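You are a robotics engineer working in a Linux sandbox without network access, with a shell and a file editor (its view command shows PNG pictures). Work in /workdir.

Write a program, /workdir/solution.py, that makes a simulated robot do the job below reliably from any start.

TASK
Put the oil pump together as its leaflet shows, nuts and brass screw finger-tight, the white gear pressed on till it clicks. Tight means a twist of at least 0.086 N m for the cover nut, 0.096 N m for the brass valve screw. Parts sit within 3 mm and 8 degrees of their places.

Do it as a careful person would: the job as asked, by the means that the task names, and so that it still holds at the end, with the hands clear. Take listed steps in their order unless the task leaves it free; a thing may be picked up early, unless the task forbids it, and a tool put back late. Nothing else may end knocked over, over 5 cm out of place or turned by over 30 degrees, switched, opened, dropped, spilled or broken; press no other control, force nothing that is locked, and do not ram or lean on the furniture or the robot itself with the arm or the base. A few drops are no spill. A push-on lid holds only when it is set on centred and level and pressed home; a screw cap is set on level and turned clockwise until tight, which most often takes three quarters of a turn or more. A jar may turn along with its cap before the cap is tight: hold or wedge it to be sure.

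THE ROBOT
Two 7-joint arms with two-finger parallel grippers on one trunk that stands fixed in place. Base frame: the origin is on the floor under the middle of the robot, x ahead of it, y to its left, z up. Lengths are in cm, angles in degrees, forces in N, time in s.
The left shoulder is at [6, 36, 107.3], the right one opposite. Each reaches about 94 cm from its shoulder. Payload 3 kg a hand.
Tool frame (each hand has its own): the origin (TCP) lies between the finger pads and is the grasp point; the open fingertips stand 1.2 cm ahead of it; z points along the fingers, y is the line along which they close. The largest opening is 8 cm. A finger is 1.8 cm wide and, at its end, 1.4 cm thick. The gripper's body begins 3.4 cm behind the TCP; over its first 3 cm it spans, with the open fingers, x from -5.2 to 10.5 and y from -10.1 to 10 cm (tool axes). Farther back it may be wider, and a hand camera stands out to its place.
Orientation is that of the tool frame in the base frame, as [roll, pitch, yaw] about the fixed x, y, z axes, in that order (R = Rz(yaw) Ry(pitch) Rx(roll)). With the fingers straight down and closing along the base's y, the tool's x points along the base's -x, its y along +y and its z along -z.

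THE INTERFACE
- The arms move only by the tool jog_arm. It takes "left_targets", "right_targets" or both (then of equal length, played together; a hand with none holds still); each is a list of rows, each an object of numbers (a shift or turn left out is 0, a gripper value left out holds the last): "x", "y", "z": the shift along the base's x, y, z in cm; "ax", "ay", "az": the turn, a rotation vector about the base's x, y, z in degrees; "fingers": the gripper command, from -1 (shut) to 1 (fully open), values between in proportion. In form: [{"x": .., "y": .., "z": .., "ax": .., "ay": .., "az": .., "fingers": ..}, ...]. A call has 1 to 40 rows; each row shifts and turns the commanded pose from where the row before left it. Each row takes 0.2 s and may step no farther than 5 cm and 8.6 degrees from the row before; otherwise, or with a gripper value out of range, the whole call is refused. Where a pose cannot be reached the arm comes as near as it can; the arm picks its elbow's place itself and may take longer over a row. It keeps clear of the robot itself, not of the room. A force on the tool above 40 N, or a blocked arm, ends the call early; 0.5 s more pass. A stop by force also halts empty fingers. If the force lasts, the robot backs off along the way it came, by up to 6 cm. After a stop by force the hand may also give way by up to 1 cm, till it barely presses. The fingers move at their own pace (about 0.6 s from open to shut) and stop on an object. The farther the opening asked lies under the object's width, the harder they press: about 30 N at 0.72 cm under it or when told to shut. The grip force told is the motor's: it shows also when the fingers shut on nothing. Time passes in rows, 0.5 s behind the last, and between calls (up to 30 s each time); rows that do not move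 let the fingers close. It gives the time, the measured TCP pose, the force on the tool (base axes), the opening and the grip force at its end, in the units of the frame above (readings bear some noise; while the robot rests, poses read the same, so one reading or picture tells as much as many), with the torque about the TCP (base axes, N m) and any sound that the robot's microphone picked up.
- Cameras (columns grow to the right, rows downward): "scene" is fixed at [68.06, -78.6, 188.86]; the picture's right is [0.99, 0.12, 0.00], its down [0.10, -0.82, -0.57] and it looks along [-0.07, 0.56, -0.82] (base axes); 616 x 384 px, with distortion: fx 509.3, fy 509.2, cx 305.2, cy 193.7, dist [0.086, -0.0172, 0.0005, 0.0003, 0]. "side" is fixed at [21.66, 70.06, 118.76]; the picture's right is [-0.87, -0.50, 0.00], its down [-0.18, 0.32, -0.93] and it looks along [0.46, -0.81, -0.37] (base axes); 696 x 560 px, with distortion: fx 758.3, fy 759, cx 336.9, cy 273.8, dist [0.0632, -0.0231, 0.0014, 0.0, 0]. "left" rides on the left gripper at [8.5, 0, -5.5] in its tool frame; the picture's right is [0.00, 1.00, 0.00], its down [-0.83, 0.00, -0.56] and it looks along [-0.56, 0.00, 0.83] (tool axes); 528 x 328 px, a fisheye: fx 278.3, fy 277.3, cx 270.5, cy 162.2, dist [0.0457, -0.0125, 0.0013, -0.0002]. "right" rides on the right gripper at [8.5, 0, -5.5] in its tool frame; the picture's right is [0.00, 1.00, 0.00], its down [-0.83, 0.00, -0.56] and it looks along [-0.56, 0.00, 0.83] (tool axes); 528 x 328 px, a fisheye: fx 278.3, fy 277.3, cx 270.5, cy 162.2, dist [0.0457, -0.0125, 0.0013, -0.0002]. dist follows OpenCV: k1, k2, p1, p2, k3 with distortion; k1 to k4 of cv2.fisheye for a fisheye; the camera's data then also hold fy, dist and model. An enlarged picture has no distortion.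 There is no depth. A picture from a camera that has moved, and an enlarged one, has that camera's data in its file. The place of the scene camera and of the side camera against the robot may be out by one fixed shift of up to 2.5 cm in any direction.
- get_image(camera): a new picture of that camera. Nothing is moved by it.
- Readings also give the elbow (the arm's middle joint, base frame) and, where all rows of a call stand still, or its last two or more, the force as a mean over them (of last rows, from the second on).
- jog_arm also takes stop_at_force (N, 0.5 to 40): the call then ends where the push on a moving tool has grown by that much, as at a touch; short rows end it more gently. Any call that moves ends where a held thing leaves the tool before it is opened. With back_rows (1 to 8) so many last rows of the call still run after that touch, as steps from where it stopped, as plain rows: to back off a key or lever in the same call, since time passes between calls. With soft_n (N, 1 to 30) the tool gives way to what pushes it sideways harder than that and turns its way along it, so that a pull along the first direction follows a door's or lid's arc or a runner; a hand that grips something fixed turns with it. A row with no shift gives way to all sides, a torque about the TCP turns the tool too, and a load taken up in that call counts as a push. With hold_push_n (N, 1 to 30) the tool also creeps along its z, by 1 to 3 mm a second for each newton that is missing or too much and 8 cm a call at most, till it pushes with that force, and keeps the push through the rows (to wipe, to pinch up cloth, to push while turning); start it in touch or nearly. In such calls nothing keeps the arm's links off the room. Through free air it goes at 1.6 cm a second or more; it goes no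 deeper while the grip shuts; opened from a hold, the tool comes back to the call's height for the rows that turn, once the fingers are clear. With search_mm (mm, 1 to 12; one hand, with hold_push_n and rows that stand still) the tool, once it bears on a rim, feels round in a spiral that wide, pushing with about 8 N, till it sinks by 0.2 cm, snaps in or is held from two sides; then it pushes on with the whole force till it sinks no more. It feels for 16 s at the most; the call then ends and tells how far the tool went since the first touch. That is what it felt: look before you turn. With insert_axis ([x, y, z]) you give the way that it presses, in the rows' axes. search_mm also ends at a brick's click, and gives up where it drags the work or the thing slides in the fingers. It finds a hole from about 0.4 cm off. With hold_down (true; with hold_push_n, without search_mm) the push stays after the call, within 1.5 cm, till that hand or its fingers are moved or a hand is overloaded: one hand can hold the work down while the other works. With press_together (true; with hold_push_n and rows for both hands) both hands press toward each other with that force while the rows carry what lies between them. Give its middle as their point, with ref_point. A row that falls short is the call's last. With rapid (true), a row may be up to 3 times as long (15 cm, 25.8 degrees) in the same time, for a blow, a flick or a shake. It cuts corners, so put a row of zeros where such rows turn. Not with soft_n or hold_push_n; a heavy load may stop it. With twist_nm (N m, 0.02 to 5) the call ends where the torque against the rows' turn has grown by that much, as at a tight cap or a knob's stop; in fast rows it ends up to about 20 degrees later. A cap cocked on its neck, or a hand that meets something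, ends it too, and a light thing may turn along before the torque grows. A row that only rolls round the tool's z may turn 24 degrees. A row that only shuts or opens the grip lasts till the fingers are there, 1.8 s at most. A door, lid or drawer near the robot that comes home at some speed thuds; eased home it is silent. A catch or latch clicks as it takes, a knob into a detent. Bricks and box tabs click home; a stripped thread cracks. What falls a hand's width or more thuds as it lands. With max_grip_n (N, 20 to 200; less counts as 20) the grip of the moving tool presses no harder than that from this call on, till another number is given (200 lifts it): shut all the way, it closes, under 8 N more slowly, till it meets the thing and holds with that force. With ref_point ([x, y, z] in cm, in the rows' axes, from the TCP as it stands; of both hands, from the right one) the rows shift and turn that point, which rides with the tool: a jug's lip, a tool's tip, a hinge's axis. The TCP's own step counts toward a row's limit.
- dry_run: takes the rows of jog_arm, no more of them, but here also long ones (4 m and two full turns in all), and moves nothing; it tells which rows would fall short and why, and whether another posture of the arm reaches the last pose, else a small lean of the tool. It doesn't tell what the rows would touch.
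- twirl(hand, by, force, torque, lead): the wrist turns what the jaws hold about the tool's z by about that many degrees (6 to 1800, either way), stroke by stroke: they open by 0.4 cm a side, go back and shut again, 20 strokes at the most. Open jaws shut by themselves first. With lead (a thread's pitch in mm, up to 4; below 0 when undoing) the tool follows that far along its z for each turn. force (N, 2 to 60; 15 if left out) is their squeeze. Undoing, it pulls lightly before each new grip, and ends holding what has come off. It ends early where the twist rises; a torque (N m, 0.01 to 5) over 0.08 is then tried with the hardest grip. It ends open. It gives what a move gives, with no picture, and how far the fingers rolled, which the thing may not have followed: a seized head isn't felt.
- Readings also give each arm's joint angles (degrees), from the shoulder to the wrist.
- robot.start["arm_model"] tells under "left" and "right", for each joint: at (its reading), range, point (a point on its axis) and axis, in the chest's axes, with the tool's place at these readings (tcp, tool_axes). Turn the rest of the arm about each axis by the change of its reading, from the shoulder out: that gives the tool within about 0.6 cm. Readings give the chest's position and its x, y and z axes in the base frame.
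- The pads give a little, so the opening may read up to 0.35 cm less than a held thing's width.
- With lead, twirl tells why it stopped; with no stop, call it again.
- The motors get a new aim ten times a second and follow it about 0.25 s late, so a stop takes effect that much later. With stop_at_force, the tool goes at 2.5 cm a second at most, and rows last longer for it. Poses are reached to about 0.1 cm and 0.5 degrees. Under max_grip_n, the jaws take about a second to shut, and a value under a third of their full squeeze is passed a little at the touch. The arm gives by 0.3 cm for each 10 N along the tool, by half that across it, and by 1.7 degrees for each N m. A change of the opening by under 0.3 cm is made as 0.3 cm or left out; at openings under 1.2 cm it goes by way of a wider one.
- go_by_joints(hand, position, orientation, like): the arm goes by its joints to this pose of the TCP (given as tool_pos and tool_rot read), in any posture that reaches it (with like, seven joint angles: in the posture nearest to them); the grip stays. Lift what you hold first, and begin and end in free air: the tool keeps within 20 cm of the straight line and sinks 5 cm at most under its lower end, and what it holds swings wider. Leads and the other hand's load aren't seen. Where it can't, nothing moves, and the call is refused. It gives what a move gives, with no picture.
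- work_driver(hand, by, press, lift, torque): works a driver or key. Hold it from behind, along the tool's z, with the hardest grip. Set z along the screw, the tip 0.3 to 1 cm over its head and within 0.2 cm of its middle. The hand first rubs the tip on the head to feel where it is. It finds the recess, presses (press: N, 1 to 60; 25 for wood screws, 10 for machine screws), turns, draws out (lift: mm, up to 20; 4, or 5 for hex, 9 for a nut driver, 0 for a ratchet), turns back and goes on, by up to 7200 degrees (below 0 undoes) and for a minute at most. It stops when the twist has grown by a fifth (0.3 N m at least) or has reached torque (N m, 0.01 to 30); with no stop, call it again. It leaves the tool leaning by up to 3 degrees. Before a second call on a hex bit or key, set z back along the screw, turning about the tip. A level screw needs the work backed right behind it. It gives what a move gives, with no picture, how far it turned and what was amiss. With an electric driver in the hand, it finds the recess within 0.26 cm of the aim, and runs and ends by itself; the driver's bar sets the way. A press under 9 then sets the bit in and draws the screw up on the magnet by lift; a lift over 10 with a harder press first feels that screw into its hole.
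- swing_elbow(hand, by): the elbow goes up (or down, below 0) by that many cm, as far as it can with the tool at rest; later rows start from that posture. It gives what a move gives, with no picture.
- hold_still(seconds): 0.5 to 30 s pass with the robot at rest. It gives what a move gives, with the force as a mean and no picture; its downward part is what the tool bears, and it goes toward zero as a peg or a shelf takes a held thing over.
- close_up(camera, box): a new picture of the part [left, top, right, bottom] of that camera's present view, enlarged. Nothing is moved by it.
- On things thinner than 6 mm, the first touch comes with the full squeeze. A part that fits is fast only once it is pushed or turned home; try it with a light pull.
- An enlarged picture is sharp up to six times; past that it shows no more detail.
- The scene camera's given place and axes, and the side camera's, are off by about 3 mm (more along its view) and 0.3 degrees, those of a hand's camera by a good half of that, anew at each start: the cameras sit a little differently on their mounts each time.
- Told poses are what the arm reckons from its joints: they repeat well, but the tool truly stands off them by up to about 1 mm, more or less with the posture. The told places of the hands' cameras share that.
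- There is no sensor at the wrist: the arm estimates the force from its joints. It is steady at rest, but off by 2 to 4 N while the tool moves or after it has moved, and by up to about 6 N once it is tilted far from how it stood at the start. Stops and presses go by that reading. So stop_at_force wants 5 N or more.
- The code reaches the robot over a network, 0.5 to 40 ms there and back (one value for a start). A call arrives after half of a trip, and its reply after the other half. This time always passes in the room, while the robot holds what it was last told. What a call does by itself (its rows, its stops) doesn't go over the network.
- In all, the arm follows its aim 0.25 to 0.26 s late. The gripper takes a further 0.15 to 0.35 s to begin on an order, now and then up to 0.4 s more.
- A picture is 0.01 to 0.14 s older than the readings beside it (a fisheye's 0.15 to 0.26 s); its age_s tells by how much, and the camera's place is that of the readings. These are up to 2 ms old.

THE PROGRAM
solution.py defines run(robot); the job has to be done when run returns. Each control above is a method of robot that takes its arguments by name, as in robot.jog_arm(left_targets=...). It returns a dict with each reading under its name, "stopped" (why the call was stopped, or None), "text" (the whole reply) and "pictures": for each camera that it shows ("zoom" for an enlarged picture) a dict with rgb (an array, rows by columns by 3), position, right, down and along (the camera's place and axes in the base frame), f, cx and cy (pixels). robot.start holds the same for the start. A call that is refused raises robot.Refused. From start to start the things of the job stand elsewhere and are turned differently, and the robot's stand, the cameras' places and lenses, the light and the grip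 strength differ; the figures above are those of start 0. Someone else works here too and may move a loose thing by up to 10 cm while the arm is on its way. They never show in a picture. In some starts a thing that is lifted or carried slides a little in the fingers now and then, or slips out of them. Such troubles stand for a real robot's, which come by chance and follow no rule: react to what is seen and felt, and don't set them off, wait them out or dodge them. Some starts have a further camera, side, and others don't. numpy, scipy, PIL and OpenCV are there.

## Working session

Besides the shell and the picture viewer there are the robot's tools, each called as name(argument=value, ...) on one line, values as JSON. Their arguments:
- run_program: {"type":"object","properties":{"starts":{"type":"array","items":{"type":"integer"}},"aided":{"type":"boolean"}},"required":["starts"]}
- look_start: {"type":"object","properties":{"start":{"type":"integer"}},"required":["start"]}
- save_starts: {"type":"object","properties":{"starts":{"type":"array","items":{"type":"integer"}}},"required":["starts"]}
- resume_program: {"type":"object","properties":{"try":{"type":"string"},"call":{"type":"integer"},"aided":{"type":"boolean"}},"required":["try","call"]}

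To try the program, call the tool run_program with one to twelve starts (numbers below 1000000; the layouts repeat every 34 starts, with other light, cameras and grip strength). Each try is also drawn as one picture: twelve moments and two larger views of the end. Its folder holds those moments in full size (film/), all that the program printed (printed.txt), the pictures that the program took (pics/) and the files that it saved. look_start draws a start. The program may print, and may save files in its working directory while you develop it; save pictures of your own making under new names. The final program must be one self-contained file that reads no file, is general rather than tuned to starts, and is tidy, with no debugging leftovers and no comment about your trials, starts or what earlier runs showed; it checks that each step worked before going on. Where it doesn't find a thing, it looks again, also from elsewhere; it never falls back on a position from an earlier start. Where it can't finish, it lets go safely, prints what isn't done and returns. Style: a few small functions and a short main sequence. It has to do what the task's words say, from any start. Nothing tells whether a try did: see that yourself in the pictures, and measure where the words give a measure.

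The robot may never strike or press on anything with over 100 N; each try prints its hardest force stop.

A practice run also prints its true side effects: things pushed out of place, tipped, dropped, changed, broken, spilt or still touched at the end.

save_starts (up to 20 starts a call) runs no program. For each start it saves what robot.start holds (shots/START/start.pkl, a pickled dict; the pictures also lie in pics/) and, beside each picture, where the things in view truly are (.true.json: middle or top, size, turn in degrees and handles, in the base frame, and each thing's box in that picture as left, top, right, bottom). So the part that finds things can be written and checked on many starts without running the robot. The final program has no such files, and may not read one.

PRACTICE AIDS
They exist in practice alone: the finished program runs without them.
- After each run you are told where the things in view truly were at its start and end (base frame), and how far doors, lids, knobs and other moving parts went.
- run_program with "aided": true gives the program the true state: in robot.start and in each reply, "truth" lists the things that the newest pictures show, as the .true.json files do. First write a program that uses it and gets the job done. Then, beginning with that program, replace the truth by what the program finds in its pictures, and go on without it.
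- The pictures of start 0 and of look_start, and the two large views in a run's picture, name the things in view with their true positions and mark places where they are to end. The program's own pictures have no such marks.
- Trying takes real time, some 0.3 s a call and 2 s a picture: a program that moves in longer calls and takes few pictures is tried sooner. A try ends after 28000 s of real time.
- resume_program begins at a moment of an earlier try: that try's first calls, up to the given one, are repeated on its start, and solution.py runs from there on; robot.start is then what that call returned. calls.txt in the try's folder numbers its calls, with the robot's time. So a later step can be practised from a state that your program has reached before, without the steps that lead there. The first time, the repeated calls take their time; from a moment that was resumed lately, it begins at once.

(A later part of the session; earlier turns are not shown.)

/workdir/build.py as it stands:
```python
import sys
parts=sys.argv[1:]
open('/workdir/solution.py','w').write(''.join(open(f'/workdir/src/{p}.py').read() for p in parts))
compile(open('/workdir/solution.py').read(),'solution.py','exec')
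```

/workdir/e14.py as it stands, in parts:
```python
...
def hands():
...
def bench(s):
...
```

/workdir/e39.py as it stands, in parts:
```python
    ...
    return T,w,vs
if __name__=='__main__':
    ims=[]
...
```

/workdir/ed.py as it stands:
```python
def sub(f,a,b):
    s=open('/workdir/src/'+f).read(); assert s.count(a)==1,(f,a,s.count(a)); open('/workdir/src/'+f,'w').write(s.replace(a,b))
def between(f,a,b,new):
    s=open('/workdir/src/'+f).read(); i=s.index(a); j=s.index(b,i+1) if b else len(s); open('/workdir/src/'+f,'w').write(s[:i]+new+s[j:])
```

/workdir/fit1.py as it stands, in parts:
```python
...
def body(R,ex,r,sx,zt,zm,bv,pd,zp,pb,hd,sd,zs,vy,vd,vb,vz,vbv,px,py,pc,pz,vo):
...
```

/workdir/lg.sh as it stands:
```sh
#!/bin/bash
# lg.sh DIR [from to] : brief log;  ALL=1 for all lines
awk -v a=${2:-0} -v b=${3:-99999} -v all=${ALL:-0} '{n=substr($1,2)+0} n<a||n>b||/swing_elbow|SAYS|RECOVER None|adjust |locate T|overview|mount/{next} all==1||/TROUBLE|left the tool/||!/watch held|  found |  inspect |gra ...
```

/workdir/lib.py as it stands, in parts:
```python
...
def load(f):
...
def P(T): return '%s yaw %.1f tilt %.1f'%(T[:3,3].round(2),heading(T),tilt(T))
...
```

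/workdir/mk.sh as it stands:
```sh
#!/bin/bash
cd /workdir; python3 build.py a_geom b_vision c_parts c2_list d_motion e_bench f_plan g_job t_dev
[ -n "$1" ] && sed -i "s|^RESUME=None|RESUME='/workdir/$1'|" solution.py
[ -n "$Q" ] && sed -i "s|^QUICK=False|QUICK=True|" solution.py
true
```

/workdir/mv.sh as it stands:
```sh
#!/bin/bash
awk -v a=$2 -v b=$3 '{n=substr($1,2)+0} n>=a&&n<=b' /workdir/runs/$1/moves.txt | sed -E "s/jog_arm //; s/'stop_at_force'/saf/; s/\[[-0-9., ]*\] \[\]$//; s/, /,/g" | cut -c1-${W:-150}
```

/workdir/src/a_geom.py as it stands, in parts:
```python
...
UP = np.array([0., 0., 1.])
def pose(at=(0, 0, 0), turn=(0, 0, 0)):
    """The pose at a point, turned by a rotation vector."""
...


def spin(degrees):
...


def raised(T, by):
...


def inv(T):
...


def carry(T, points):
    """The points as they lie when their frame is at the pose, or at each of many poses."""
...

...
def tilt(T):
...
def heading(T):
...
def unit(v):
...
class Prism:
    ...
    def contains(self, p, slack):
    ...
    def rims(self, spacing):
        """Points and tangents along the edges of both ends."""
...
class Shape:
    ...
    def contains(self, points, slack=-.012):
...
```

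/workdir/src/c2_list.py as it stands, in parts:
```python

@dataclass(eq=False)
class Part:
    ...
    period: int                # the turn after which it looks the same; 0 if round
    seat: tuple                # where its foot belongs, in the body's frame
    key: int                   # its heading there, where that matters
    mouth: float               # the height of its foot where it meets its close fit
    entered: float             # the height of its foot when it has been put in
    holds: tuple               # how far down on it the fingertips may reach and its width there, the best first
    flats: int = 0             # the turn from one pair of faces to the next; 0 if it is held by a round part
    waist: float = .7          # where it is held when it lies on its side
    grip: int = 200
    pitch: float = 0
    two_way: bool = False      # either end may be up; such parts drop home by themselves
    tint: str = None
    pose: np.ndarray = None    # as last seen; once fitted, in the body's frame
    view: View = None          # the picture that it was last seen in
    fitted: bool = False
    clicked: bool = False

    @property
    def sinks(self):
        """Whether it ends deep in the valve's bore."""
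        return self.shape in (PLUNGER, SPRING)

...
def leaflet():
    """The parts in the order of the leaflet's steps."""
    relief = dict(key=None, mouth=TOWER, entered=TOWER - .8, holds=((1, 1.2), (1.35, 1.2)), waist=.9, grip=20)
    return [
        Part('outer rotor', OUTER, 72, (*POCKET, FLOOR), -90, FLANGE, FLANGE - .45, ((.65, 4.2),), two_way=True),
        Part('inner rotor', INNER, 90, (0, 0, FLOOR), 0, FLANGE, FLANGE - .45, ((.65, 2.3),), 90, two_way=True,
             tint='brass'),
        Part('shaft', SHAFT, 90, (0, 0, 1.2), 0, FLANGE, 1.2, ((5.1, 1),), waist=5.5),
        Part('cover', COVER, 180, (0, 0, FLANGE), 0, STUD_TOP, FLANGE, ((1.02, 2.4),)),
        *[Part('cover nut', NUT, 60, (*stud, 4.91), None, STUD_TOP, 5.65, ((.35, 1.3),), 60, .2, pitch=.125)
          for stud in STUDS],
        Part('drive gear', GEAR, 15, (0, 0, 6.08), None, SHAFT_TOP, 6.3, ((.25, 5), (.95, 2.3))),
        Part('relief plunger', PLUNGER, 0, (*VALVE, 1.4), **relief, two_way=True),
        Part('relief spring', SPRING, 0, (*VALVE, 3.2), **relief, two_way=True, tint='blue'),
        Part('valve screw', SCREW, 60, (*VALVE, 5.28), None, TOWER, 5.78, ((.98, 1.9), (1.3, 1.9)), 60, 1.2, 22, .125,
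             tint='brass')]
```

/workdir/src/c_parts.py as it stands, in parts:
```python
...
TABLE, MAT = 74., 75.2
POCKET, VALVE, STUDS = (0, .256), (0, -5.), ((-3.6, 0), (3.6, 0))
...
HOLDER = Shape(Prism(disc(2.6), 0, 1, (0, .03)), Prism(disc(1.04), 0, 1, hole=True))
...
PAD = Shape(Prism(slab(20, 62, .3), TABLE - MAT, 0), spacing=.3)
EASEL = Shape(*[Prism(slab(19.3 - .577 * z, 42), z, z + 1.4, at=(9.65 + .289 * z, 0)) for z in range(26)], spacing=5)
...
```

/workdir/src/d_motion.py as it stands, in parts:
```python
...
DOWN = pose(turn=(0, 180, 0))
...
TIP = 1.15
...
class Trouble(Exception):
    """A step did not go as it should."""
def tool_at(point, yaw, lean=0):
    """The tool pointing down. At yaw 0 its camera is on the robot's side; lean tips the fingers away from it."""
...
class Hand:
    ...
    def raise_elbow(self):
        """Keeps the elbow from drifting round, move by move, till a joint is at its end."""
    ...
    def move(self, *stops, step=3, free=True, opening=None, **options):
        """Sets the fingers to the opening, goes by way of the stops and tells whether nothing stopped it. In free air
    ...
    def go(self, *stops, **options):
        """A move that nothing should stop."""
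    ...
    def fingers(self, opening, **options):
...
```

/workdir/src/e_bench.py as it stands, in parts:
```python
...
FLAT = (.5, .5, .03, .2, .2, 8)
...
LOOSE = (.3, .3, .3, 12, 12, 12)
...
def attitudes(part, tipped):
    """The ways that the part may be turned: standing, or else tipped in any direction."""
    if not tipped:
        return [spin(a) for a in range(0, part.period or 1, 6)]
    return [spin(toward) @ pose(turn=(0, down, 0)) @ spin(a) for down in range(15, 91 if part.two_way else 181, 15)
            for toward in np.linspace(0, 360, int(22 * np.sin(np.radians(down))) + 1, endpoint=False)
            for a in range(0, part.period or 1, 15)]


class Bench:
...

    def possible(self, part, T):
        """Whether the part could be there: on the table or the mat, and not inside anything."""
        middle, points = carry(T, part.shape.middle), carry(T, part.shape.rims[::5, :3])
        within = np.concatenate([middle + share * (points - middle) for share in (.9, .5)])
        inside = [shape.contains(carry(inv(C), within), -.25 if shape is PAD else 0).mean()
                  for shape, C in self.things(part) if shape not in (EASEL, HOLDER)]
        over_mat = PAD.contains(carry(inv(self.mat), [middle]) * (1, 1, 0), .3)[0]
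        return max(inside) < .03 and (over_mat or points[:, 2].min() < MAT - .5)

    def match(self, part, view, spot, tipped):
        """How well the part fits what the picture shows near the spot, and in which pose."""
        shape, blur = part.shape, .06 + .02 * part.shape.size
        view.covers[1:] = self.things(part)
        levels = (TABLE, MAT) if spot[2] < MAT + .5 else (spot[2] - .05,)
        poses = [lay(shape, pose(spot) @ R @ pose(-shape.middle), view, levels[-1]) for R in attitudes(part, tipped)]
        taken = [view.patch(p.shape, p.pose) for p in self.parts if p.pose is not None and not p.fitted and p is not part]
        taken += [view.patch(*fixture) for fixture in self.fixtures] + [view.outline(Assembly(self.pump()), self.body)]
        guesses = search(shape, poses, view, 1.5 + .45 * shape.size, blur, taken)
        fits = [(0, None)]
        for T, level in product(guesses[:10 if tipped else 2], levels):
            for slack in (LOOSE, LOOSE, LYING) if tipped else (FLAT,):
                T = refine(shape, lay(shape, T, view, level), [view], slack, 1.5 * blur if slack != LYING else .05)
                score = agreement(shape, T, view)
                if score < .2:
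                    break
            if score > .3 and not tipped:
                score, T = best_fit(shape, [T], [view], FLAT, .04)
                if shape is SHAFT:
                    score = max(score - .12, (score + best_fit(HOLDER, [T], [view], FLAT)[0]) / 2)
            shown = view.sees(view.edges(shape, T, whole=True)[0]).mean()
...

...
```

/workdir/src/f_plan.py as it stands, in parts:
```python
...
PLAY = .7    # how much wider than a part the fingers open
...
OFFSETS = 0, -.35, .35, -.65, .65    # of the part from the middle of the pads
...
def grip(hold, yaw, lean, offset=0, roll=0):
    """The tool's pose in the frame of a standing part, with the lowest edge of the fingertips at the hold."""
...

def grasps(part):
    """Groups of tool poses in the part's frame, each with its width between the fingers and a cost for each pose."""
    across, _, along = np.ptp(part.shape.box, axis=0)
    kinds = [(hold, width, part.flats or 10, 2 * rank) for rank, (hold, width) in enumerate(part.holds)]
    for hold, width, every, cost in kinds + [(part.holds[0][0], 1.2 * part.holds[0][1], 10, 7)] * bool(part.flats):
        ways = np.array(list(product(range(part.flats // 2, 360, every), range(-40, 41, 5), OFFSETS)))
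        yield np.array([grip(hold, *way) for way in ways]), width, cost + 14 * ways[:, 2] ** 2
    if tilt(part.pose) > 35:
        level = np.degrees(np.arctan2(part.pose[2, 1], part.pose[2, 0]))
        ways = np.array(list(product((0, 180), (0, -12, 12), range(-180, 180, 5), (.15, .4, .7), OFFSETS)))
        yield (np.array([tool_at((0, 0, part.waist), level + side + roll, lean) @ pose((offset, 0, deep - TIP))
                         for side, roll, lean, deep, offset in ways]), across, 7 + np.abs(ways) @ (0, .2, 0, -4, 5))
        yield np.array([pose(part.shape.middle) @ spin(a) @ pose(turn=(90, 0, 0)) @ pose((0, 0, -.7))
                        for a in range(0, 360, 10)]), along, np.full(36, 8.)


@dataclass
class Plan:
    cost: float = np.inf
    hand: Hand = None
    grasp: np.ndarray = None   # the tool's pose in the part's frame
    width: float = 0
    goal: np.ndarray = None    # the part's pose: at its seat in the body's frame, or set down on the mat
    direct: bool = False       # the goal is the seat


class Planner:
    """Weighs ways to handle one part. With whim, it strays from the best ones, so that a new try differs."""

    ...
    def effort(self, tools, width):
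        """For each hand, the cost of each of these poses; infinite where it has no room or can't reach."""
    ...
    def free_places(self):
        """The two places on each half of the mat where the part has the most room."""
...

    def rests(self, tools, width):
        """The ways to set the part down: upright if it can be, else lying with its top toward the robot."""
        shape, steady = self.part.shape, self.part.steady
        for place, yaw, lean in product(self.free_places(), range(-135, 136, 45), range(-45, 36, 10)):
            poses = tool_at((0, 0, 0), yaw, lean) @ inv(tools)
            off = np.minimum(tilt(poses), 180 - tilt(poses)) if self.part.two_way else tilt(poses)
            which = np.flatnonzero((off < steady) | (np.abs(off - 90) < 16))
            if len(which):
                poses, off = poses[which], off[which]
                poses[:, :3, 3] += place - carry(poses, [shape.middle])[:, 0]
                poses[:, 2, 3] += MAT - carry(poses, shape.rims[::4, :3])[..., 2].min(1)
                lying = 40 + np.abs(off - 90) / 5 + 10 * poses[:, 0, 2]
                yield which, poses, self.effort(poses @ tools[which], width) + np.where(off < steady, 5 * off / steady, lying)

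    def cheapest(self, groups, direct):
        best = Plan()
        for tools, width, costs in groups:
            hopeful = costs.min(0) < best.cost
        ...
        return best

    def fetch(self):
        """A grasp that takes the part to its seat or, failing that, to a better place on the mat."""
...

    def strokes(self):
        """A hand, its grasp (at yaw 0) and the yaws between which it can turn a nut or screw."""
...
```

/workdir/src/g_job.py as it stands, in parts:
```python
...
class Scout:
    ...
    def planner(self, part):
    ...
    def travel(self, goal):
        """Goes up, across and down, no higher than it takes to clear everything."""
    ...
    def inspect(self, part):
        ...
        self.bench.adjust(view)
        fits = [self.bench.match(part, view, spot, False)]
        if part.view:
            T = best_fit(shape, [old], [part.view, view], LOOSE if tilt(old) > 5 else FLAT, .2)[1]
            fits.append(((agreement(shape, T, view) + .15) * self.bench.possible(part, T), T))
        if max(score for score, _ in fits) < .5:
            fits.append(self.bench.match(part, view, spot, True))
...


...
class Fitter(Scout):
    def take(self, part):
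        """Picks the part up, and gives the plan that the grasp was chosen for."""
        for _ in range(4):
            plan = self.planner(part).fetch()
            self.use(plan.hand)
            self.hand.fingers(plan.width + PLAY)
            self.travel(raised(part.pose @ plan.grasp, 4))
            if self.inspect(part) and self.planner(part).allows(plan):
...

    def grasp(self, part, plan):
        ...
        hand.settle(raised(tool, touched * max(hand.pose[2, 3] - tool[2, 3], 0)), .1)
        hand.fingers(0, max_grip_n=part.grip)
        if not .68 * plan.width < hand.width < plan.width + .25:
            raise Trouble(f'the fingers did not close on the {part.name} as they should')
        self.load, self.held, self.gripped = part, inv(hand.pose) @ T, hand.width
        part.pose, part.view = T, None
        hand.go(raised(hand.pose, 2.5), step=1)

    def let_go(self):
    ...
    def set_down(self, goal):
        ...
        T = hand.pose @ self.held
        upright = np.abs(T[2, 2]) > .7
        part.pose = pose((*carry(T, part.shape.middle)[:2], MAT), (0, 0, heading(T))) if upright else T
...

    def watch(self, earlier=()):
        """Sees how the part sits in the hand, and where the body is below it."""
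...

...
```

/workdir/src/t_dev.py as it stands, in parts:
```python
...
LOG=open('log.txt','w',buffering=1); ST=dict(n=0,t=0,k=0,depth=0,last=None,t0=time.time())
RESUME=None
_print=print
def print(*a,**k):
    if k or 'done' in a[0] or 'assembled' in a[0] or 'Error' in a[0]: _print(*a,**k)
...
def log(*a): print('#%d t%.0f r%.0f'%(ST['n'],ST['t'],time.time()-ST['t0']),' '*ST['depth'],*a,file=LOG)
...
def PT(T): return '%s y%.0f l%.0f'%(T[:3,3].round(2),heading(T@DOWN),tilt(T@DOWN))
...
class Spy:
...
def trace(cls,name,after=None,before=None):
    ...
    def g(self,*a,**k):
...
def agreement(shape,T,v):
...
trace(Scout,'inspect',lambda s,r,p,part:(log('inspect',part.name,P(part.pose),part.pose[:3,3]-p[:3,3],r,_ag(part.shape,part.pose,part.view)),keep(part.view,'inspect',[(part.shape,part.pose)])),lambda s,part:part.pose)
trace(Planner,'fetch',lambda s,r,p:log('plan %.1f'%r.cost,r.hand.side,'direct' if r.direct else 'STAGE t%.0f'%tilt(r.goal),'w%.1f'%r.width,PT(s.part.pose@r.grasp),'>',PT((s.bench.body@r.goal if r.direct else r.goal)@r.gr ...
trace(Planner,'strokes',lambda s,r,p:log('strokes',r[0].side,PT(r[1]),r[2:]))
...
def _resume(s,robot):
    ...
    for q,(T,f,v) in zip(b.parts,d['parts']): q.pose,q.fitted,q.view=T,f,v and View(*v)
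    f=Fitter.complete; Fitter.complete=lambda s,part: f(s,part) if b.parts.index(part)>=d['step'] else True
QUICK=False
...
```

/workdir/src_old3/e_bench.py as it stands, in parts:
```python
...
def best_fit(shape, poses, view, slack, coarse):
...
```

```bash
cd /workdir && python3 - <<'E'
from ed import *
sub('c2_list.py',"""    grip: int = 200
""","""    grip: int = 200
""")
sub('c2_list.py',"""    tint: str = None
""","""    tint: str = None
    under: tuple = None        # a hold from below, for when it has fallen on its head
""")
sub('c2_list.py',"((1.02, 2.4),)),","((1.02, 2.4),), under=(.8, 5.4)),")
sub('c2_list.py',"""60, .2, pitch=.125)
          for stud in STUDS],""","""60, .2, pitch=.125,
               under=(.45, 1.7)) for stud in STUDS],""")
sub('c2_list.py',"((.25, 5), (.95, 2.3))),","((.25, 5), (.95, 2.3)), under=(.8, 5)),")
sub('c2_list.py',"""             tint='brass')]""","""             tint='brass', under=(.45, 1.25))]""")
between('f_plan.py','def grasps(part):','@dataclass','''def grasps(part):
    """Groups of tool poses in the part's frame, each with its width between the fingers and a cost for each pose."""
    kinds = [(hold, width, part.flats or 10, 2 * rank) for rank, (hold, width) in enumerate(part.holds)]
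    for hold, width, every, cost in kinds + [(part.holds[0][0], 1.2 * part.holds[0][1], 10, 7)] * bool(part.flats):
        ways = np.array(list(product(range(part.flats // 2, 360, every), range(-40, 41, 5), OFFSETS)))
        yield np.array([grip(hold, *way) for way in ways]), width, cost + 14 * ways[:, 2] ** 2
    if 35 < tilt(part.pose) < 145:
        level = np.degrees(np.arctan2(part.pose[2, 1], part.pose[2, 0]))
        ways = np.array(list(product((0, 180), (0, -12, 12), range(-180, 180, 5), (.15, .4, .7), OFFSETS)))
        tools = [tool_at((0, 0, part.waist), level + side + roll, lean) @ pose((offset, 0, deep - TIP))
                 for side, roll, lean, deep, offset in ways]
        yield np.array(tools), np.ptp(part.shape.box[:, 1]), 7 + np.abs(ways) @ (0, .2, 0, -4, 5)


def pinches(part):
    """Grasps from any side. They will do to shift the part, though it may turn in them."""
    ways = np.array(list(product((0, 180), range(-40, 41, 10), (.2, .5), OFFSETS)))
    tools = np.array([tool_at((0, 0, 0), side, lean) @ pose((offset, 0, deep - TIP)) for side, lean, deep, offset in ways])
    for yaw, roll in product(range(0, 180, 15), (0, -15, 15)):
        frame = inv(part.pose) @ pose(part.pose[:3, 3]) @ spin(yaw) @ pose(turn=(roll, 0, 0))
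        points = carry(inv(frame), part.shape.rims[:, :3])
        a, b = (points[y > y.max() - .06].mean(0) for y in (points[:, 1], -points[:, 1]))
        skew = np.hypot(*(a - b)[::2]) / (a - b)[1]
        if skew < .5:
            yield frame @ pose((a + b) / 2) @ tools, np.ptp(points[:, 1]), 30 * skew + np.abs(ways) @ (0, 0, -4, 5)


''')
sub('f_plan.py',"""    goal: np.ndarray = None    # the part's pose: at its seat in the body's frame, or set down on the mat
""","""    goal: np.ndarray = None    # the part's pose at its seat (in the body's frame) or on the mat; none for a handover
""")
between('f_plan.py','    def rests(self','    def cheapest','''    def rests(self, tools, width):
        """The ways to set the part down: upright if it can be, else lying with its top toward the robot, else on its head."""
        part, shape = self.part, self.part.shape
        slender = np.ptp(shape.box[:, 2]) > .6 * shape.size
        for place, yaw, lean in product(self.free_places(), range(-135, 136, 45), range(-45, 36, 10)):
            poses = tool_at((0, 0, 0), yaw, lean) @ inv(tools)
            off = np.minimum(tilt(poses), 180 - tilt(poses)) if part.two_way else tilt(poses)
            costs = np.select([off < part.steady, slender & (np.abs(off - 90) < 16), off > 165],
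                              [5 * off / part.steady, 40 + np.abs(off - 90) / 5 + 10 * poses[:, 0, 2], 240 - off], np.inf)
            which = np.flatnonzero(np.isfinite(costs))
            if len(which):
                poses = poses[which]
                poses[:, :3, 3] += place - carry(poses, [shape.middle])[:, 0]
                poses[:, 2, 3] += MAT - carry(poses, shape.rims[::4, :3])[..., 2].min(1)
                yield which, poses, self.effort(poses @ tools[which], width) + costs[which]

''')
between('f_plan.py','    def fetch(self):','    def strokes','''    def usable(self, groups):
        """The grasps that have room where the part is now, with their costs for each hand."""
        found = []
        for tools, width, costs in groups:
            costs = costs + self.effort(self.part.pose @ tools, width)
            some = np.isfinite(costs).any(0)
            if some.any() and width + PLAY < 8:
                found.append((tools[some], width, costs[:, some]))
        return found

    def exact(self):
        """A grasp that takes the part to its seat or, failing that, to a better place on the mat."""
        groups = self.usable(grasps(self.part))
        plan = self.cheapest(groups, True)
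        if not plan.hand or (plan.cost > 15 and tilt(self.part.pose) > 35):
            return min(plan, self.cheapest(groups, False), key=lambda plan: plan.cost)
        return plan

    def from_below(self):
        """A grasp on the underside of a part that is on its head, which leaves its top to the other hand."""
        if self.part.under and tilt(self.part.pose) > 120:
            hold, width = self.part.under
            ways = product(range(0, 360, self.part.period), range(-20, 21, 5))
            tools = np.array([pose(turn=(180, 0, 0)) @ grip(-hold, *way) for way in ways])
            for tools, _, costs in self.usable([(tools, width, 0)]):
                h, k = np.unravel_index(costs.argmin(), costs.shape)
                return Plan(costs[h, k], self.hands[h], tools[k], width)
        return Plan()

    def rough(self):
        return self.cheapest(self.usable(pinches(self.part)), False)

    def fetch(self):
        for way, self.margin in product((self.from_below, self.exact, self.rough), (7, 3)):
            plan = way()
            if plan.hand:
                return plan
        raise Trouble(f'there is no way to take the {self.part.name}')

    def put_away(self, hand, grasp, width):
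        """The pose on the mat for a part that this hand holds."""
        costs = np.array([[0 if other is hand else np.inf] for other in self.hands])
        return self.cheapest([(grasp[None], width, costs)], False).goal

''')
E
cat > e46.py <<'E'
exec(open("lib.py").read())
import re,collections
class H(Hand):
    def __init__(s,side): s.side=side; s.sign=1 if side=='left' else -1; s.shoulder=np.array((6,36*s.sign,107.3))
HS=[H('left'),H('right')]
def state(f):
    d=pickle.load(open(f,'rb')); b=Bench(); b.mat,b.body,b.easel=d['mat'],d['body'],d['easel']; b.fixtures=[(HOLDER,T) for T in d['fix']]
    for q,(T,f,v) in zip(b.parts,d['parts']): q.pose,q.fitted=T,f
    return b,b.parts[d['step']],d
def chain(b,part,say=False):
    out=[]
    for _ in range(5):
        p=Planner(b,part,HS); t=time.time()
        try: pl=p.fetch()
        except Trouble: return out+['FAIL']
        if say: print('  %.1f'%pl.cost,pl.hand.side,pl.direct,'w%.2f'%pl.width,P(part.pose@pl.grasp@DOWN),'m',p.margin,'%.1fs'%(time.time()-t),pl.goal is not None and P(pl.goal))
        if pl.direct: return out+['direct']
        if pl.goal is None:
            other=HS[1-HS.index(pl.hand)]; g=p.put_away(other,grip(part.holds[0][0]+.15,90,0),part.holds[0][1]); out.append('over')
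            if g is None: return out+['FAILPUT']
        else: g=pl.goal; out.append('t%.0f'%tilt(g))
        m=carry(g,part.shape.middle)
        if g[2,2]>.7 or part.two_way and g[2,2]<-.7: part.pose=pose((*m[:2],MAT),(0,0,heading(g)))
        else:
            ax=g[:3,2]; want=180 if g[2,2]<-.7 else REST.get(part.name,90); k=unit(np.cross(UP,ax)) if np.hypot(*ax[:2])>1e-6 else np.zeros(3)
            part.pose=drop(part,pose(m,k*(want-tilt(g)))@pose(-m)@g,MAT)
    return out+['LOOP']
REST={'cover nut':102,'valve screw':90}
def drop(part,T,z): return raised(T,z-carry(T,part.shape.rims[:,:3])[:,2].min())
if __name__=='__main__':
  for f in ('runs/033_start115/state_878.pkl','runs/033_start115/state_1060.pkl','runs/033_start111/state_301.pkl'):
    b,part,d=state(f); print(f,part.name); print(chain(b,part,True))
E
python3 e46.py
```

```text
runs/033_start115/state_878.pkl valve screw
  58.1 left False w2.23 [83.42 -0.29 77.39] yaw -26.0 tilt 33.2 m 7 2.8s [76.36  9.04 76.71] yaw -156.0 tilt 105.9
  16.8 left False w2.19 [74.91  9.09 76.63] yaw -2.1 tilt 40.0 m 7 2.5s [75.47  9.15 75.25] yaw -63.9 tilt 5.0
  8.2 right True w1.90 [75.12  8.9  77.49] yaw 26.1 tilt 20.0 m 7 1.1s [ 0.   -5.    5.28] yaw -30.0 tilt 0.0
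['t106', 't5', 'direct']
runs/033_start115/state_1060.pkl valve screw
  59.2 left False w2.24 [83.42 -0.27 77.39] yaw -26.0 tilt 33.2 m 7 2.6s [76.38  9.01 76.61] yaw -176.2 tilt 105.5
  18.1 left False w2.19 [74.74  8.82 76.82] yaw 6.6 tilt 40.0 m 7 2.2s [75.49  8.99 75.25] yaw -92.8 tilt 5.0
  8.3 right True w1.90 [75.1   8.92 77.49] yaw -2.8 tilt 20.0 m 7 1.1s [ 0.   -5.    5.28] yaw -30.0 tilt 0.0
['t105', 't5', 'direct']
runs/033_start111/state_301.pkl cover
  0.8 right False w5.40 [ 67.99 -18.08  77.23] yaw 11.5 tilt 0.9 m 7 0.0s False
  3.4 left True w2.40 [65.34 17.1  77.37] yaw 80.0 tilt 0.0 m 7 0.5s [0.   0.   4.02] yaw 180.0 tilt 0.0
['over', 'direct']
```

```bash
cd /workdir && python3 - <<'E'
from ed import *
sub('g_job.py',"upright = np.abs(T[2, 2]) > .7","upright = (abs(T[2, 2]) if part.two_way else T[2, 2]) > .7")
sub('g_job.py',"""        fits = [self.bench.match(part, view, spot, False)]
        if part.view:
            T = best_fit(shape, [old], [part.view, view], LOOSE if tilt(old) > 5 else FLAT, .2)[1]
            fits.append(((agreement(shape, T, view) + .15) * self.bench.possible(part, T), T))
""","""        fits = [self.bench.match(part, view, spot, False)]
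        if part.view:
            T = best_fit(shape, [old], [part.view, view], LOOSE if tilt(old) > 5 else FLAT, .2)[1]
            fits.append(((agreement(shape, T, view) + .15) * self.bench.possible(part, T), T))
""")
sub('g_job.py',"""    def watch(self, earlier=()):""",'''    def hand_over(self, part):
        """Passes a part that is held from below to the other hand, the two facing each other. Gives a place for it."""
        giver, (hold, width) = self.hand, part.holds[0]
        taker = next(hand for hand in self.hands if hand is not giver)
        meeting = pose((self.bench.mat[0, 3] - 5, 0, MAT + 20), (-90 * giver.sign, 0, 0)) @ DOWN
        grasp = max((grip(hold + .15, yaw, 0) for yaw in range(0, 360, 15)), key=lambda G: (meeting @ self.held @ G)[2, 0])
        goal = self.planner(part).put_away(taker, grasp, width)
        self.travel(meeting)
        T = giver.pose @ self.held
        try:
            taker.go(T @ raised(grasp, 12), T @ raised(grasp, 2), opening=width + 2 * PLAY)
            taker.move(T @ grasp, step=.3, stop_at_force=8)
            self.close(taker, part, T, width)
            part.pose = goal
        finally:
            idle = taker if self.hand is giver else giver
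            idle.go(idle.pose @ pose((0, 0, -12)), idle.home, opening=idle.width + 2 * PLAY)
            idle.raise_elbow()
        return goal

    def watch(self, earlier=()):''')
sub('g_job.py',"""        hand.fingers(0, max_grip_n=part.grip)
        if not .68 * plan.width < hand.width < plan.width + .25:
            raise Trouble(f'the fingers did not close on the {part.name} as they should')
        self.load, self.held, self.gripped = part, inv(hand.pose) @ T, hand.width
        part.pose, part.view = T, None
        hand.go(raised(hand.pose, 2.5), step=1)
""","""        self.close(hand, part, T, plan.width)
        hand.go(raised(hand.pose, 2.5), step=1)

    def close(self, hand, part, T, width):
        \"\"\"Shuts the fingers on the part, which is at that pose.\"\"\"
        hand.fingers(0, max_grip_n=part.grip)
        if not .68 * width < hand.width < width + .25:
            raise Trouble(f'the fingers did not close on the {part.name} as they should')
        self.hand, self.load, self.held, self.gripped = hand, part, inv(hand.pose) @ T, hand.width
        part.pose, part.view = T, None
""")
sub('g_job.py',"""        for _ in range(4):
            plan = self.take(part)
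            if plan.direct:
                return plan.goal
            self.set_down(plan.goal)""","""        for _ in range(5):
            plan = self.take(part)
            if plan.direct:
                return plan.goal
            self.set_down(self.hand_over(part) if plan.goal is None else plan.goal)""")
sub('f_plan.py',"""        return self.cheapest([(grasp[None], width, costs)], False).goal
""","""        plan = self.cheapest([(grasp[None], width, costs)], False)
        if not plan.hand:
            raise Trouble(f'there is no room to set the {self.part.name} down')
        return plan.goal
""")
sub('e_bench.py',"for a in range(0, part.period or 1, 15)]","for a in range(0, part.period or 1, 15 if down < 180 else 5)]")
between('e_bench.py','    def possible(','    def match(','''    def possible(self, part, T):
        """Whether the part could be there: resting on something, and not inside anything."""
        middle, points = carry(T, part.shape.middle), carry(T, part.shape.rims[::5, :3])
        within = np.concatenate([middle + share * (points - middle) for share in (.9, .5)])
        things = [(shape, inv(C)) for shape, C in self.things(part) if shape not in (EASEL, HOLDER)]
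        inside = [shape.contains(carry(back, within), -.25 if shape is PAD else 0).mean() for shape, back in things]
        borne = [shape.contains(carry(back, points - .3 * UP), .2).any() for shape, back in things]
        return max(inside) < .03 and (any(borne) or points[:, 2].min() < TABLE + .5)

''')
E
sed -i "s/other,grip(part.holds\[0\]\[0\]+.15,90,0)/other,grip(part.holds[0][0]+.15,90,0)/" e46.py
python3 - <<'E'
import re
s=open('/workdir/src/t_dev.py').read()
s=s.replace("""'direct' if r.direct else 'STAGE t%.0f'%tilt(r.goal),'w%.1f'%r.width,PT(s.part.pose@r.grasp),'>',PT((s.bench.body@r.goal if r.direct else r.goal)@r.grasp),'margin',s.margin))""","""'direct' if r.direct else 'STAGE over' if r.goal is None else 'STAGE t%.0f'%tilt(r.goal),'w%.1f'%r.width,PT(s.part.pose@r.grasp),'>',r.goal is not None and PT((s.bench.body@r.goal if r.direct else r.goal)@r.grasp),'margin',s.margin))
trace(Fitter,'hand_over',lambda s,r,p,q:log('HANDED',s.hand.side,s.hand.width,s.hand.reply[s.hand.side+'_joint angles']))""")
open('/workdir/src/t_dev.py','w').write(s)
E
./mk.sh runs/033_start111/state_301.pkl; grep -n "t373\|t=373\| 373\." runs/033_start111/calls.txt | head -3; sed -n 299,303p runs/033_start111/calls.txt | cut -c1-150
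```

```text
299 372.8 s close_up
300 372.9 s close_up
301 372.9 s close_up
302 376.6 s hold_still
303 378.5 s jog_arm
```

```bash
cd /workdir && python3 - <<'E'
s=open('/workdir/src/t_dev.py').read()
s=s.replace("if b.parts.index(part)>=d['step'] else True","if d['step']<=b.parts.index(part)<=d['step']+MORE else True").replace("RESUME=None\n","RESUME=None\nMORE=99\n")
open('/workdir/src/t_dev.py','w').write(s)
s=open('/workdir/mk.sh').read().replace('true','[ -n "$MORE" ] && sed -i "s|^MORE=99|MORE=$MORE|" solution.py\ntrue')
open('/workdir/mk.sh','w').write(s)
E
MORE=0 ./mk.sh runs/033_start111/state_301.pkl
```

```text
(no output)
```

resume_program(try="033_start111", call=301)

```text
start 111: the program ran to its end; ended at 473 s after 47 calls; force stops 0; side effects: none; picture: runs/034_start111/film.png
truly, at the start (base frame, cm): outer rotor middle [58.4, 16.8, 75.9], turned -72.0 degrees; inner rotor middle [63.9, 27.8, 74.7], turned 104.0 degrees; pump shaft middle [72.0, 21.5, 78.3], turned -90.0 degrees; pump cover middle [66.1, -22.3, 76.0], turned -73.0 degrees; relief plunger middle [61.6, 0.6, 76.1], turned 80.0 degrees; blue relief spring middle [74.7, 5.4, 76.1], turned 30.0 degrees; cover nut middle [64.6, -42.4, 74.5], turned 28.0 degrees; cover nut middle [56.1, -7.9, 74.5], turned -47.0 degrees; white drive gear middle [72.2, -31.9, 75.9], turned 155.0 degrees; brass valve screw middle [64.1, 8.1, 76.1], turned 12.0 degrees; oil pump body middle [70.7, -5.0, 78.2], turned -90.0 degrees; oil pump leaflet middle [88.8, -4.6, 87.3], turned -90.0 degrees; bucket tappet middle [49.5, -62.5, 75.1], turned -90.0 degrees
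truly, at the end (base frame, cm): outer rotor middle [70.7, -3.9, 78.5], turned -90.0 degrees; inner rotor middle [70.7, -4.2, 78.5], turned 180.0 degrees; pump shaft middle [70.7, -4.2, 79.5], turned -91.0 degrees; pump cover middle [70.7, -4.2, 80.0], turned -90.0 degrees; relief plunger middle [61.6, 0.6, 76.1], turned 80.0 degrees; blue relief spring middle [74.7, 5.4, 76.1], turned 30.0 degrees; cover nut middle [64.6, -42.4, 74.5], turned 28.0 degrees; cover nut middle [56.1, -7.9, 74.5], turned -47.0 degrees; white drive gear middle [72.2, -31.9, 75.9], turned 155.0 degrees; brass valve screw middle [64.1, 8.1, 76.1], turned 12.0 degrees; bucket tappet middle [43.7, -62.5, 75.1], turned -90.0 degrees; bucket tappet middle [49.5, -62.5, 75.1], turned -90.0 degrees; red exhaust camshaft middle [56.8, -66.5, 77.4], turned -90.0 degrees; blue inlet camshaft middle [65.2, -66.5, 77.4], turned -90.0 degrees; camshaft rest middle [61.0, -67.3, 75.5], turned -90.0 degrees
The oil pump is assembled.
```

```bash
cd /workdir && ALL=1 ./lg.sh 034_start111; W=200 ./mv.sh 034_start111 309 328; ls runs/034_start111/film
```

```text
#305 t375 ==== step 3 cover tries 0
#305 t375 plan 0.8 right STAGE over w5.4 [ 67.99 -18.08 77.23] y11 l1 > False margin 7
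#309 t386 inspect cover [ 68.03 -18.08 76.83] h119.2 t179.8 [ 0.049 -0.004 -0.053] True 0.79
#315 t395 grasped w 5.45 two-view [-0.019 -0.015 0.062] 0.76
#321 t416 HANDED left 2.32 [10.5, 33.0, 3.7, 111.7, 99.3, 80.4, 33.8]
#324 t426 lower short 0.11 foot [-5.21 21.36 0.38] h-89.8 t5.2 [3.2, 2.0, 2.5]
#325 t429 set down [65.3 17.1 75.43] h-90.0 t5.0
#325 t429 plan 3.4 left direct w2.4 [65.31 17.17 77.37] y-90 l0 > [70.68 -4.19 81.33] y0 l0 margin 7
#328 t434 inspect cover [65.38 17.15 75.16] h-87.8 t0.0 [ 0.065 -0.016 -0.041] True 0.69
#333 t441 grasped w 2.32 two-view [0.004 0.024 0.038] 0.73
#335 t444 watch held [-0.018 -0.029 -0.019] [ 0. -0. -0.6] 0.68 body [70.72 -4.14 75.17] h-0.1 t0.1 [0.047 0.032 0.022] 0.69
#337 t447 watch held [ 0.001 -0.004 -0.004] [0.2 0. 0. ] 0.68 body [70.72 -4.17 75.19] h-0.1 t0.1 [-0.006 -0.025 0.028] 0.69
#339 t449 watch held [ 0.002 0.001 -0.002] [-0.1 0. 0. ] 0.68 body [70.73 -4.18 75.22] h-0.1 t0.0 [ 0.017 -0.014 0.023] 0.70
#342 t458 lower short 0.29 foot [0. 0.02 4.01] h0.1 t0.2 [1.1, 2.1, 5.1]
#344 t461 measure 4.02 h0 > 4.02 h-0 True 0.71 body [ 0. 0.01 -0.02] -0.0
#348 t473 END 187 MB cpu 7
#310 t387.9 r 4 {} [68.02,-18.13,80.21] [180.0,0.2,-168.1] F [-0.7,-2.9,-0.3] T [0.22,-0.28,0.02] w 6.09 
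#311 t390.4 r 10 {saf: 8} [68.02,-18.0,77.17] [-179.6,0.2,-168.0] F [-0.1,-1.3,-0.7] T [0.08,-0.17,0.03] w 6.09 
#313 t392.0 r 4 {} [68.02,-18.12,77.24] [-180.0,-0.4,-168.6] F [-1.3,-3.7,-1.0] T [0.31,-0.23,-0.09] w 6.09 
#314 t393.6 r 1 {'max_grip_n': 200} [68.01,-18.12,77.23] [-180.0,-0.4,-168.6] F [-1.6,-3.7,-0.7] T [0.32,-0.25,-0.09] w 5.45 
#315 t395.1 r 5 {} [68.05,-18.15,79.73] [-180.0,-0.4,-168.6] F [-2.9,-1.2,-2.6] T [0.09,-0.51,-0.28] w 5.45 
#316 t398.9 r 15 {} [62.37,0.1,95.18] [89.9,0.0,179.9] F [1.1,-0.7,0.1] T [-0.08,-0.49,0.03] w 5.45 
#317 t401.0 swing_elbow r 0 {'hand': 'right','by': 20} [62.34,0.09,95.27] [89.8,0.0,179.9] F [1.3,0.0,-1.7] T [0.0,-0.35,0.05] w 5.45 [-2.0,36.1,21.4,110.0,96.0,71.1,-56.9] ['right hand out of reach,a
#318 t407.9 l 30 {} [62.5,4.69,95.46] [-164.4,-89.7,-105.5] F [-0.4,0.9,-0.2] T [-0.06,0.27,-0.19] w 3.78 
#319 t410.2 l 9 {saf: 8} [62.37,2.67,95.37] [-162.1,-89.7,-108.3] F [0.3,1.4,-0.7] T [0.06,0.52,-0.23] w 3.78 
#320 t411.1 l 1 {'max_grip_n': 200} [62.36,2.68,95.38] [-129.5,-89.2,-141.0] F [-0.8,1.0,-0.6] T [0.03,0.3,-0.31] w 2.32 
#321 t416.4 r 22 {} [41.98,-44.97,104.94] [179.7,0.0,-180.0] F [0.4,-1.5,0.7] T [0.11,-0.11,-0.06] w 6.85 
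#322 t422.0 l 25 {} [65.06,17.22,79.24] [179.8,5.5,-179.9] F [0.9,-0.3,1.0] T [0.21,0.01,-0.29] w 2.32 
#323 t422.9 swing_elbow r 0 {'hand': 'left','by': 20} [42.0,-44.95,104.94] [179.7,0.0,-180.0] F [0.3,-1.6,-0.5] T [0.11,-0.18,-0.05] w 6.85 [-24.6,-30.5,10.1,151.7,6.4,58.7,-19.2] ['left hand out of r
#324 t426.4 l 15 {saf: 6} [65.11,17.17,77.83] [179.9,5.4,-179.9] F [3.2,2.0,2.5] T [-0.16,0.3,-0.15] w 2.32 
#325 t428.9 l 7 {} [65.04,17.23,80.67] [179.9,5.4,-179.9] F [2.5,0.4,2.1] T [0.13,0.2,-0.13] w 3.02 
#326 t430.2 l 1 {} [65.04,17.24,80.67] [179.9,5.4,-179.9] F [2.5,0.4,2.2] T [0.11,0.21,-0.13] w 3.02 
#327 t433.6 l 14 {} [65.33,17.15,81.38] [179.9,-0.2,90.3] F [2.5,-0.4,0.7] T [0.29,0.31,-0.07] w 3.02 
00_0s.png
01_20s.png
02_74s.png
03_93s.png
04_114s.png
05_138s.png
06_177s.png
07_210s.png
08_268s.png
09_346s.png
10_410s.png
11_473s.png
```

View /workdir/runs/034_start111/film.png

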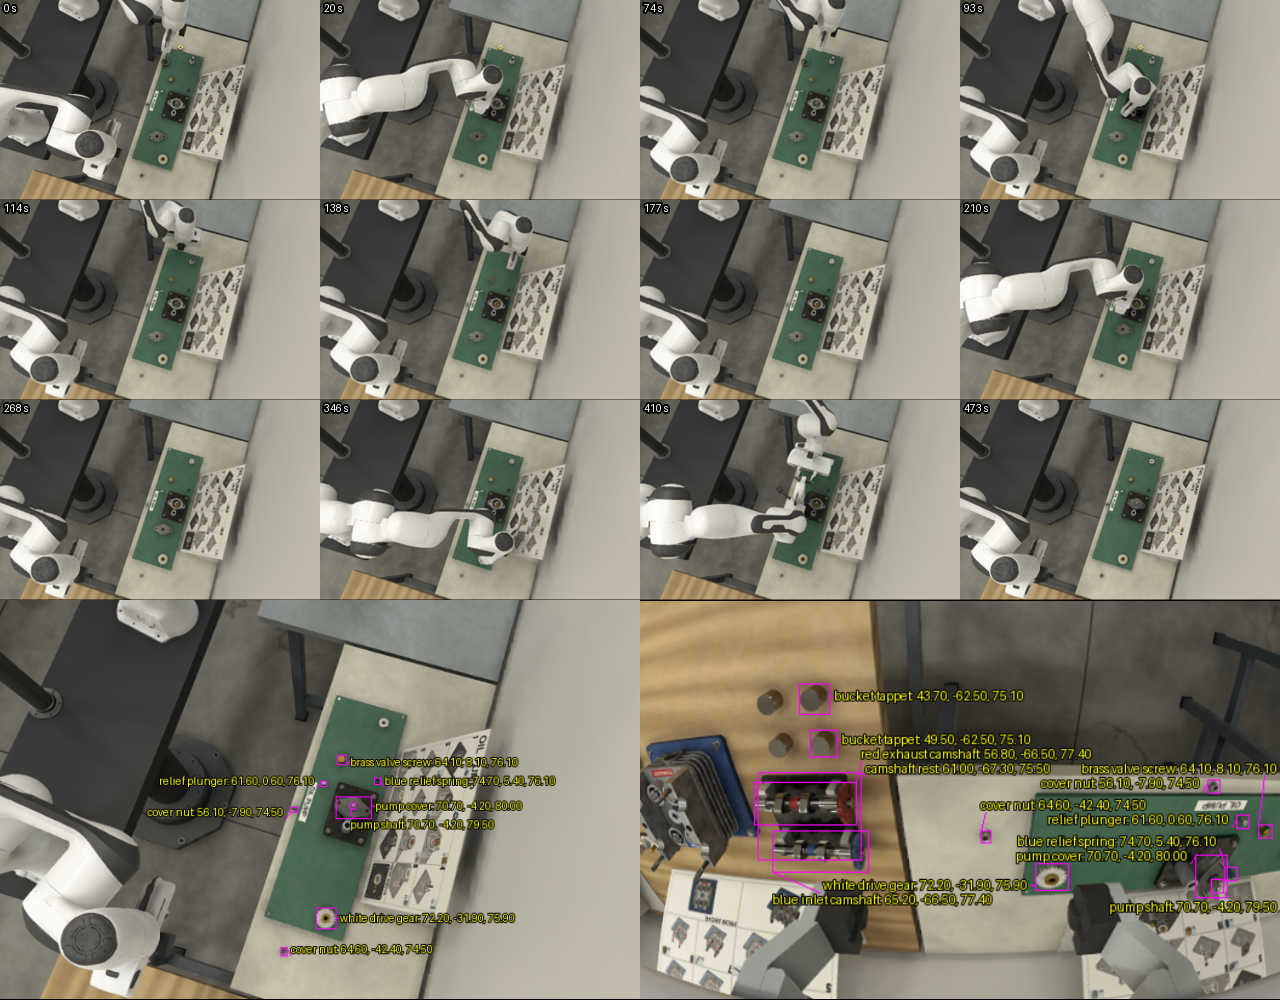

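```bash
cd /workdir && sed -n 876,880p runs/033_start115/calls.txt | cut -c1-100; MORE=0 ./mk.sh runs/033_start115/state_878.pkl
```

```text
876 1395.1 s jog_arm
877 1398.7 s jog_arm
878 1398.7 s close_up
879 1401.9 s hold_still
880 1403.8 s jog_arm
```

resume_program(try="033_start115", call=878)

```text
start 115: the program ran to its end; ended at 2223 s after 520 calls; force stops 0; side effects: none; picture: runs/035_start115/film.png
truly, at the start (base frame, cm): outer rotor middle [72.9, 3.6, 75.9], turned 168.0 degrees; inner rotor middle [80.4, 6.6, 75.9], turned 113.0 degrees; pump shaft middle [82.0, 16.5, 78.3], turned -90.0 degrees; pump cover middle [80.6, -27.2, 76.0], turned 86.0 degrees; relief plunger middle [86.4, 1.5, 76.1], turned 39.0 degrees; blue relief spring middle [74.1, 8.7, 76.1], turned 108.0 degrees; cover nut middle [80.4, -36.3, 75.7], turned 6.0 degrees; cover nut middle [72.2, -20.6, 75.7], turned 74.0 degrees; white drive gear middle [72.7, -43.7, 74.7], turned 139.0 degrees; brass valve screw middle [83.2, 1.9, 76.1], turned 97.0 degrees; oil pump body middle [80.7, -10.0, 78.2], turned -90.0 degrees; bucket tappet middle [53.7, -67.5, 75.1], turned -90.0 degrees; bucket tappet middle [59.5, -67.5, 75.1], turned -90.0 degrees; oil pump leaflet middle [98.9, -6.3, 87.3], turned -90.0 degrees; red exhaust camshaft middle [66.8, -71.5, 77.4], turned -90.0 degrees
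truly, at the end (base frame, cm): outer rotor middle [80.4, -9.0, 78.5], turned -162.0 degrees; inner rotor middle [80.4, -9.2, 78.5], turned 96.0 degrees; pump shaft middle [80.4, -9.3, 79.5], turned -90.0 degrees; pump cover middle [80.4, -9.2, 80.0], turned 88.0 degrees; relief plunger middle [80.2, -14.3, 77.5], turned 28.0 degrees; blue relief spring middle [80.2, -14.2, 79.3], turned 147.0 degrees; cover nut middle [84.0, -9.4, 80.6], turned -5.0 degrees; cover nut middle [76.8, -9.1, 80.6], turned 45.0 degrees; white drive gear middle [80.4, -9.3, 81.9], turned 112.0 degrees; brass valve screw middle [80.2, -14.3, 81.4], turned -52.0 degrees; bucket tappet middle [53.7, -67.5, 75.1], turned -90.0 degrees; bucket tappet middle [59.5, -67.5, 75.1], turned -90.0 degrees
The oil pump is assembled.
```

```bash
cd /workdir && ./lg.sh 035_start115
```

```text
#882 t1401 ==== step 9 valve screw tries 0
#882 t1401 plan 58.1 left STAGE t106 w2.2 [83.42 -0.29 77.39] y-26 l33 > [75.43 8.33 77.51] y-90 l5 margin 7
#886 t1408 TROUBLE in fetch there is no way to take the valve screw
#896 t1435 survey
#960 t1497 second valve screw [83.57 0.39 76.28] h-102.7 t93.1 > [83.66 0.31 76.11] h-107.0 t89.8 0.37
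#960 t1497 ==== step 9 valve screw tries 1
#960 t1497 plan 59.7 left STAGE t106 w2.2 [83.43 -0.29 77.36] y-26 l33 > [75.42 8.1 77.35] y-90 l15 margin 7
#963 t1504 plan 59.9 left STAGE t106 w2.2 [83.46 -0.3 77.35] y-26 l33 > [75.66 8.07 77.33] y-90 l15 margin 7
#972 t1519 ! jog_arm [83.49, -0.27, 79.82] [-0.5, -1.7, 0.0] ['stopped in row 5 (left hand): the held thing left the tool']
#972 t1519 TROUBLE in grasp the left hand was stopped: stopped in row 5 (left hand): the held thing left the tool
#972 t1519 RECOVER valve screw 1.16
#982 t1543 survey
#1031 t1606 second valve screw [81.46 0.23 76.24] h-87.2 t90.3 > [81.42 0.25 76.12] h-86.9 t90.5 0.40
#1031 t1606 ==== step 9 valve screw tries 2
#1031 t1606 plan 63.4 left STAGE t90 w2.2 [81.24 -1.33 77.21] y-90 l19 > [75.05 8.51 77.38] y-135 l15 margin 7
#1044 t1630 lower short 0.02 foot [-4.45 18.82 1.19] h-145.8 t90.0 [-0.7, -0.8, 1.6]
#1045 t1632 set down [76.16 9.62 76.25] h-145.8 t90.0
#1045 t1632 plan 20.4 left STAGE t5 w1.9 [74.6 8.69 77.48] y-126 l53 > [76.21 5.97 77.22] y-0 l35 margin 7
#1049 t1642 TROUBLE in inspect the valve screw is not where it was
#1059 t1670 survey
#1112 t1734 second valve screw [75.58 8.86 75.41] h103.0 t20.0 > [75.68 8.66 74.96] h107.8 t19.3 0.24
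#1173 t1807 second valve screw [76.19 9.7 76.22] h-76.6 t90.2 > [76.26 9.76 76.06] h-75.8 t89.9 0.72
#1173 t1807 ==== step 9 valve screw tries 3
#1173 t1807 plan 21.6 left STAGE t20 w2.2 [75.18 8.69 76.74] y45 l25 > [75.48 9.45 77.07] y90 l45 margin 7
#1186 t1834 lower short 0.04 foot [-5.1 18.28 0.37] h-30.5 t20.0 [-0.3, -1.4, 2.7]
#1187 t1836 set down [75.48 9.33 75.41] h-30.5 t20.0
#1187 t1836 plan 9.6 right direct w1.9 [75.14 8.9 77.49] y-0 l20 > [ 80.49 -14.44 82.74] y70 l20 margin 7
#1197 t1863 ! jog_arm [76.77, 2.32, 82.07] [-0.7, 1.0, 0.4] ['stopped in row 4 (right hand): the held thing left the tool']
#1197 t1863 TROUBLE in put_in the right hand was stopped: stopped in row 4 (right hand): the held thing left the tool
#1197 t1863 RECOVER valve screw 0.03
#1205 t1878 survey
#1265 t1939 second valve screw [81.35 6.02 76.24] h84.6 t90.3 > [81.53 6.11 75.98] h81.7 t89.5 0.40
#1265 t1939 ==== step 9 valve screw tries 4
#1265 t1939 plan 28.0 left STAGE t5 w2.3 [81.47 7.98 77.21] y78 l51 > [74.32 9.07 77.22] y-0 l35 margin 3
#1279 t1969 lower short -0.02 foot [-5.2 18.16 0.15] h10.0 t4.9 [-1.1, 0.4, 1.1]
#1280 t1971 set down [75.39 9.07 75.25] h10.0 t5.0
#1280 t1971 plan 9.1 right direct w1.9 [75.2 8.85 77.49] y40 l20 > [ 80.41 -14.39 82.74] y60 l20 margin 7
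#1284 t1989 plan 11.1 right direct w1.9 [75.21 9.05 77.53] y-10 l30 > [ 80.41 -14.59 82.76] y70 l30 margin 7
#1303 t2018 lower short 0.33 foot [-0.01 -5.04 5.81] h99.7 t0.3 [-1.0, -0.9, 0.4]
#1305 t2022 draw [80.6 -9.06 75.2 ] h0.3 t0.3 > [80.6 -9.06 75.2 ] h0.3 t0.3
#1305 t2022 strokes right [0.01 0. 2.18] y0 l5 ((135), (55))
#1388 t2203 TIGHT [ 0. -5. 5.29] h107.1 t0.0 60 1.97 [-0.33, 0.17, 0.24]
#1393 t2211 TIGHT [ 0. -5. 5.3] h99.9 t0.0 73 2.04 [-0.22, -0.09, 0.28]
#1398 t2223 END 370 MB cpu 590
```

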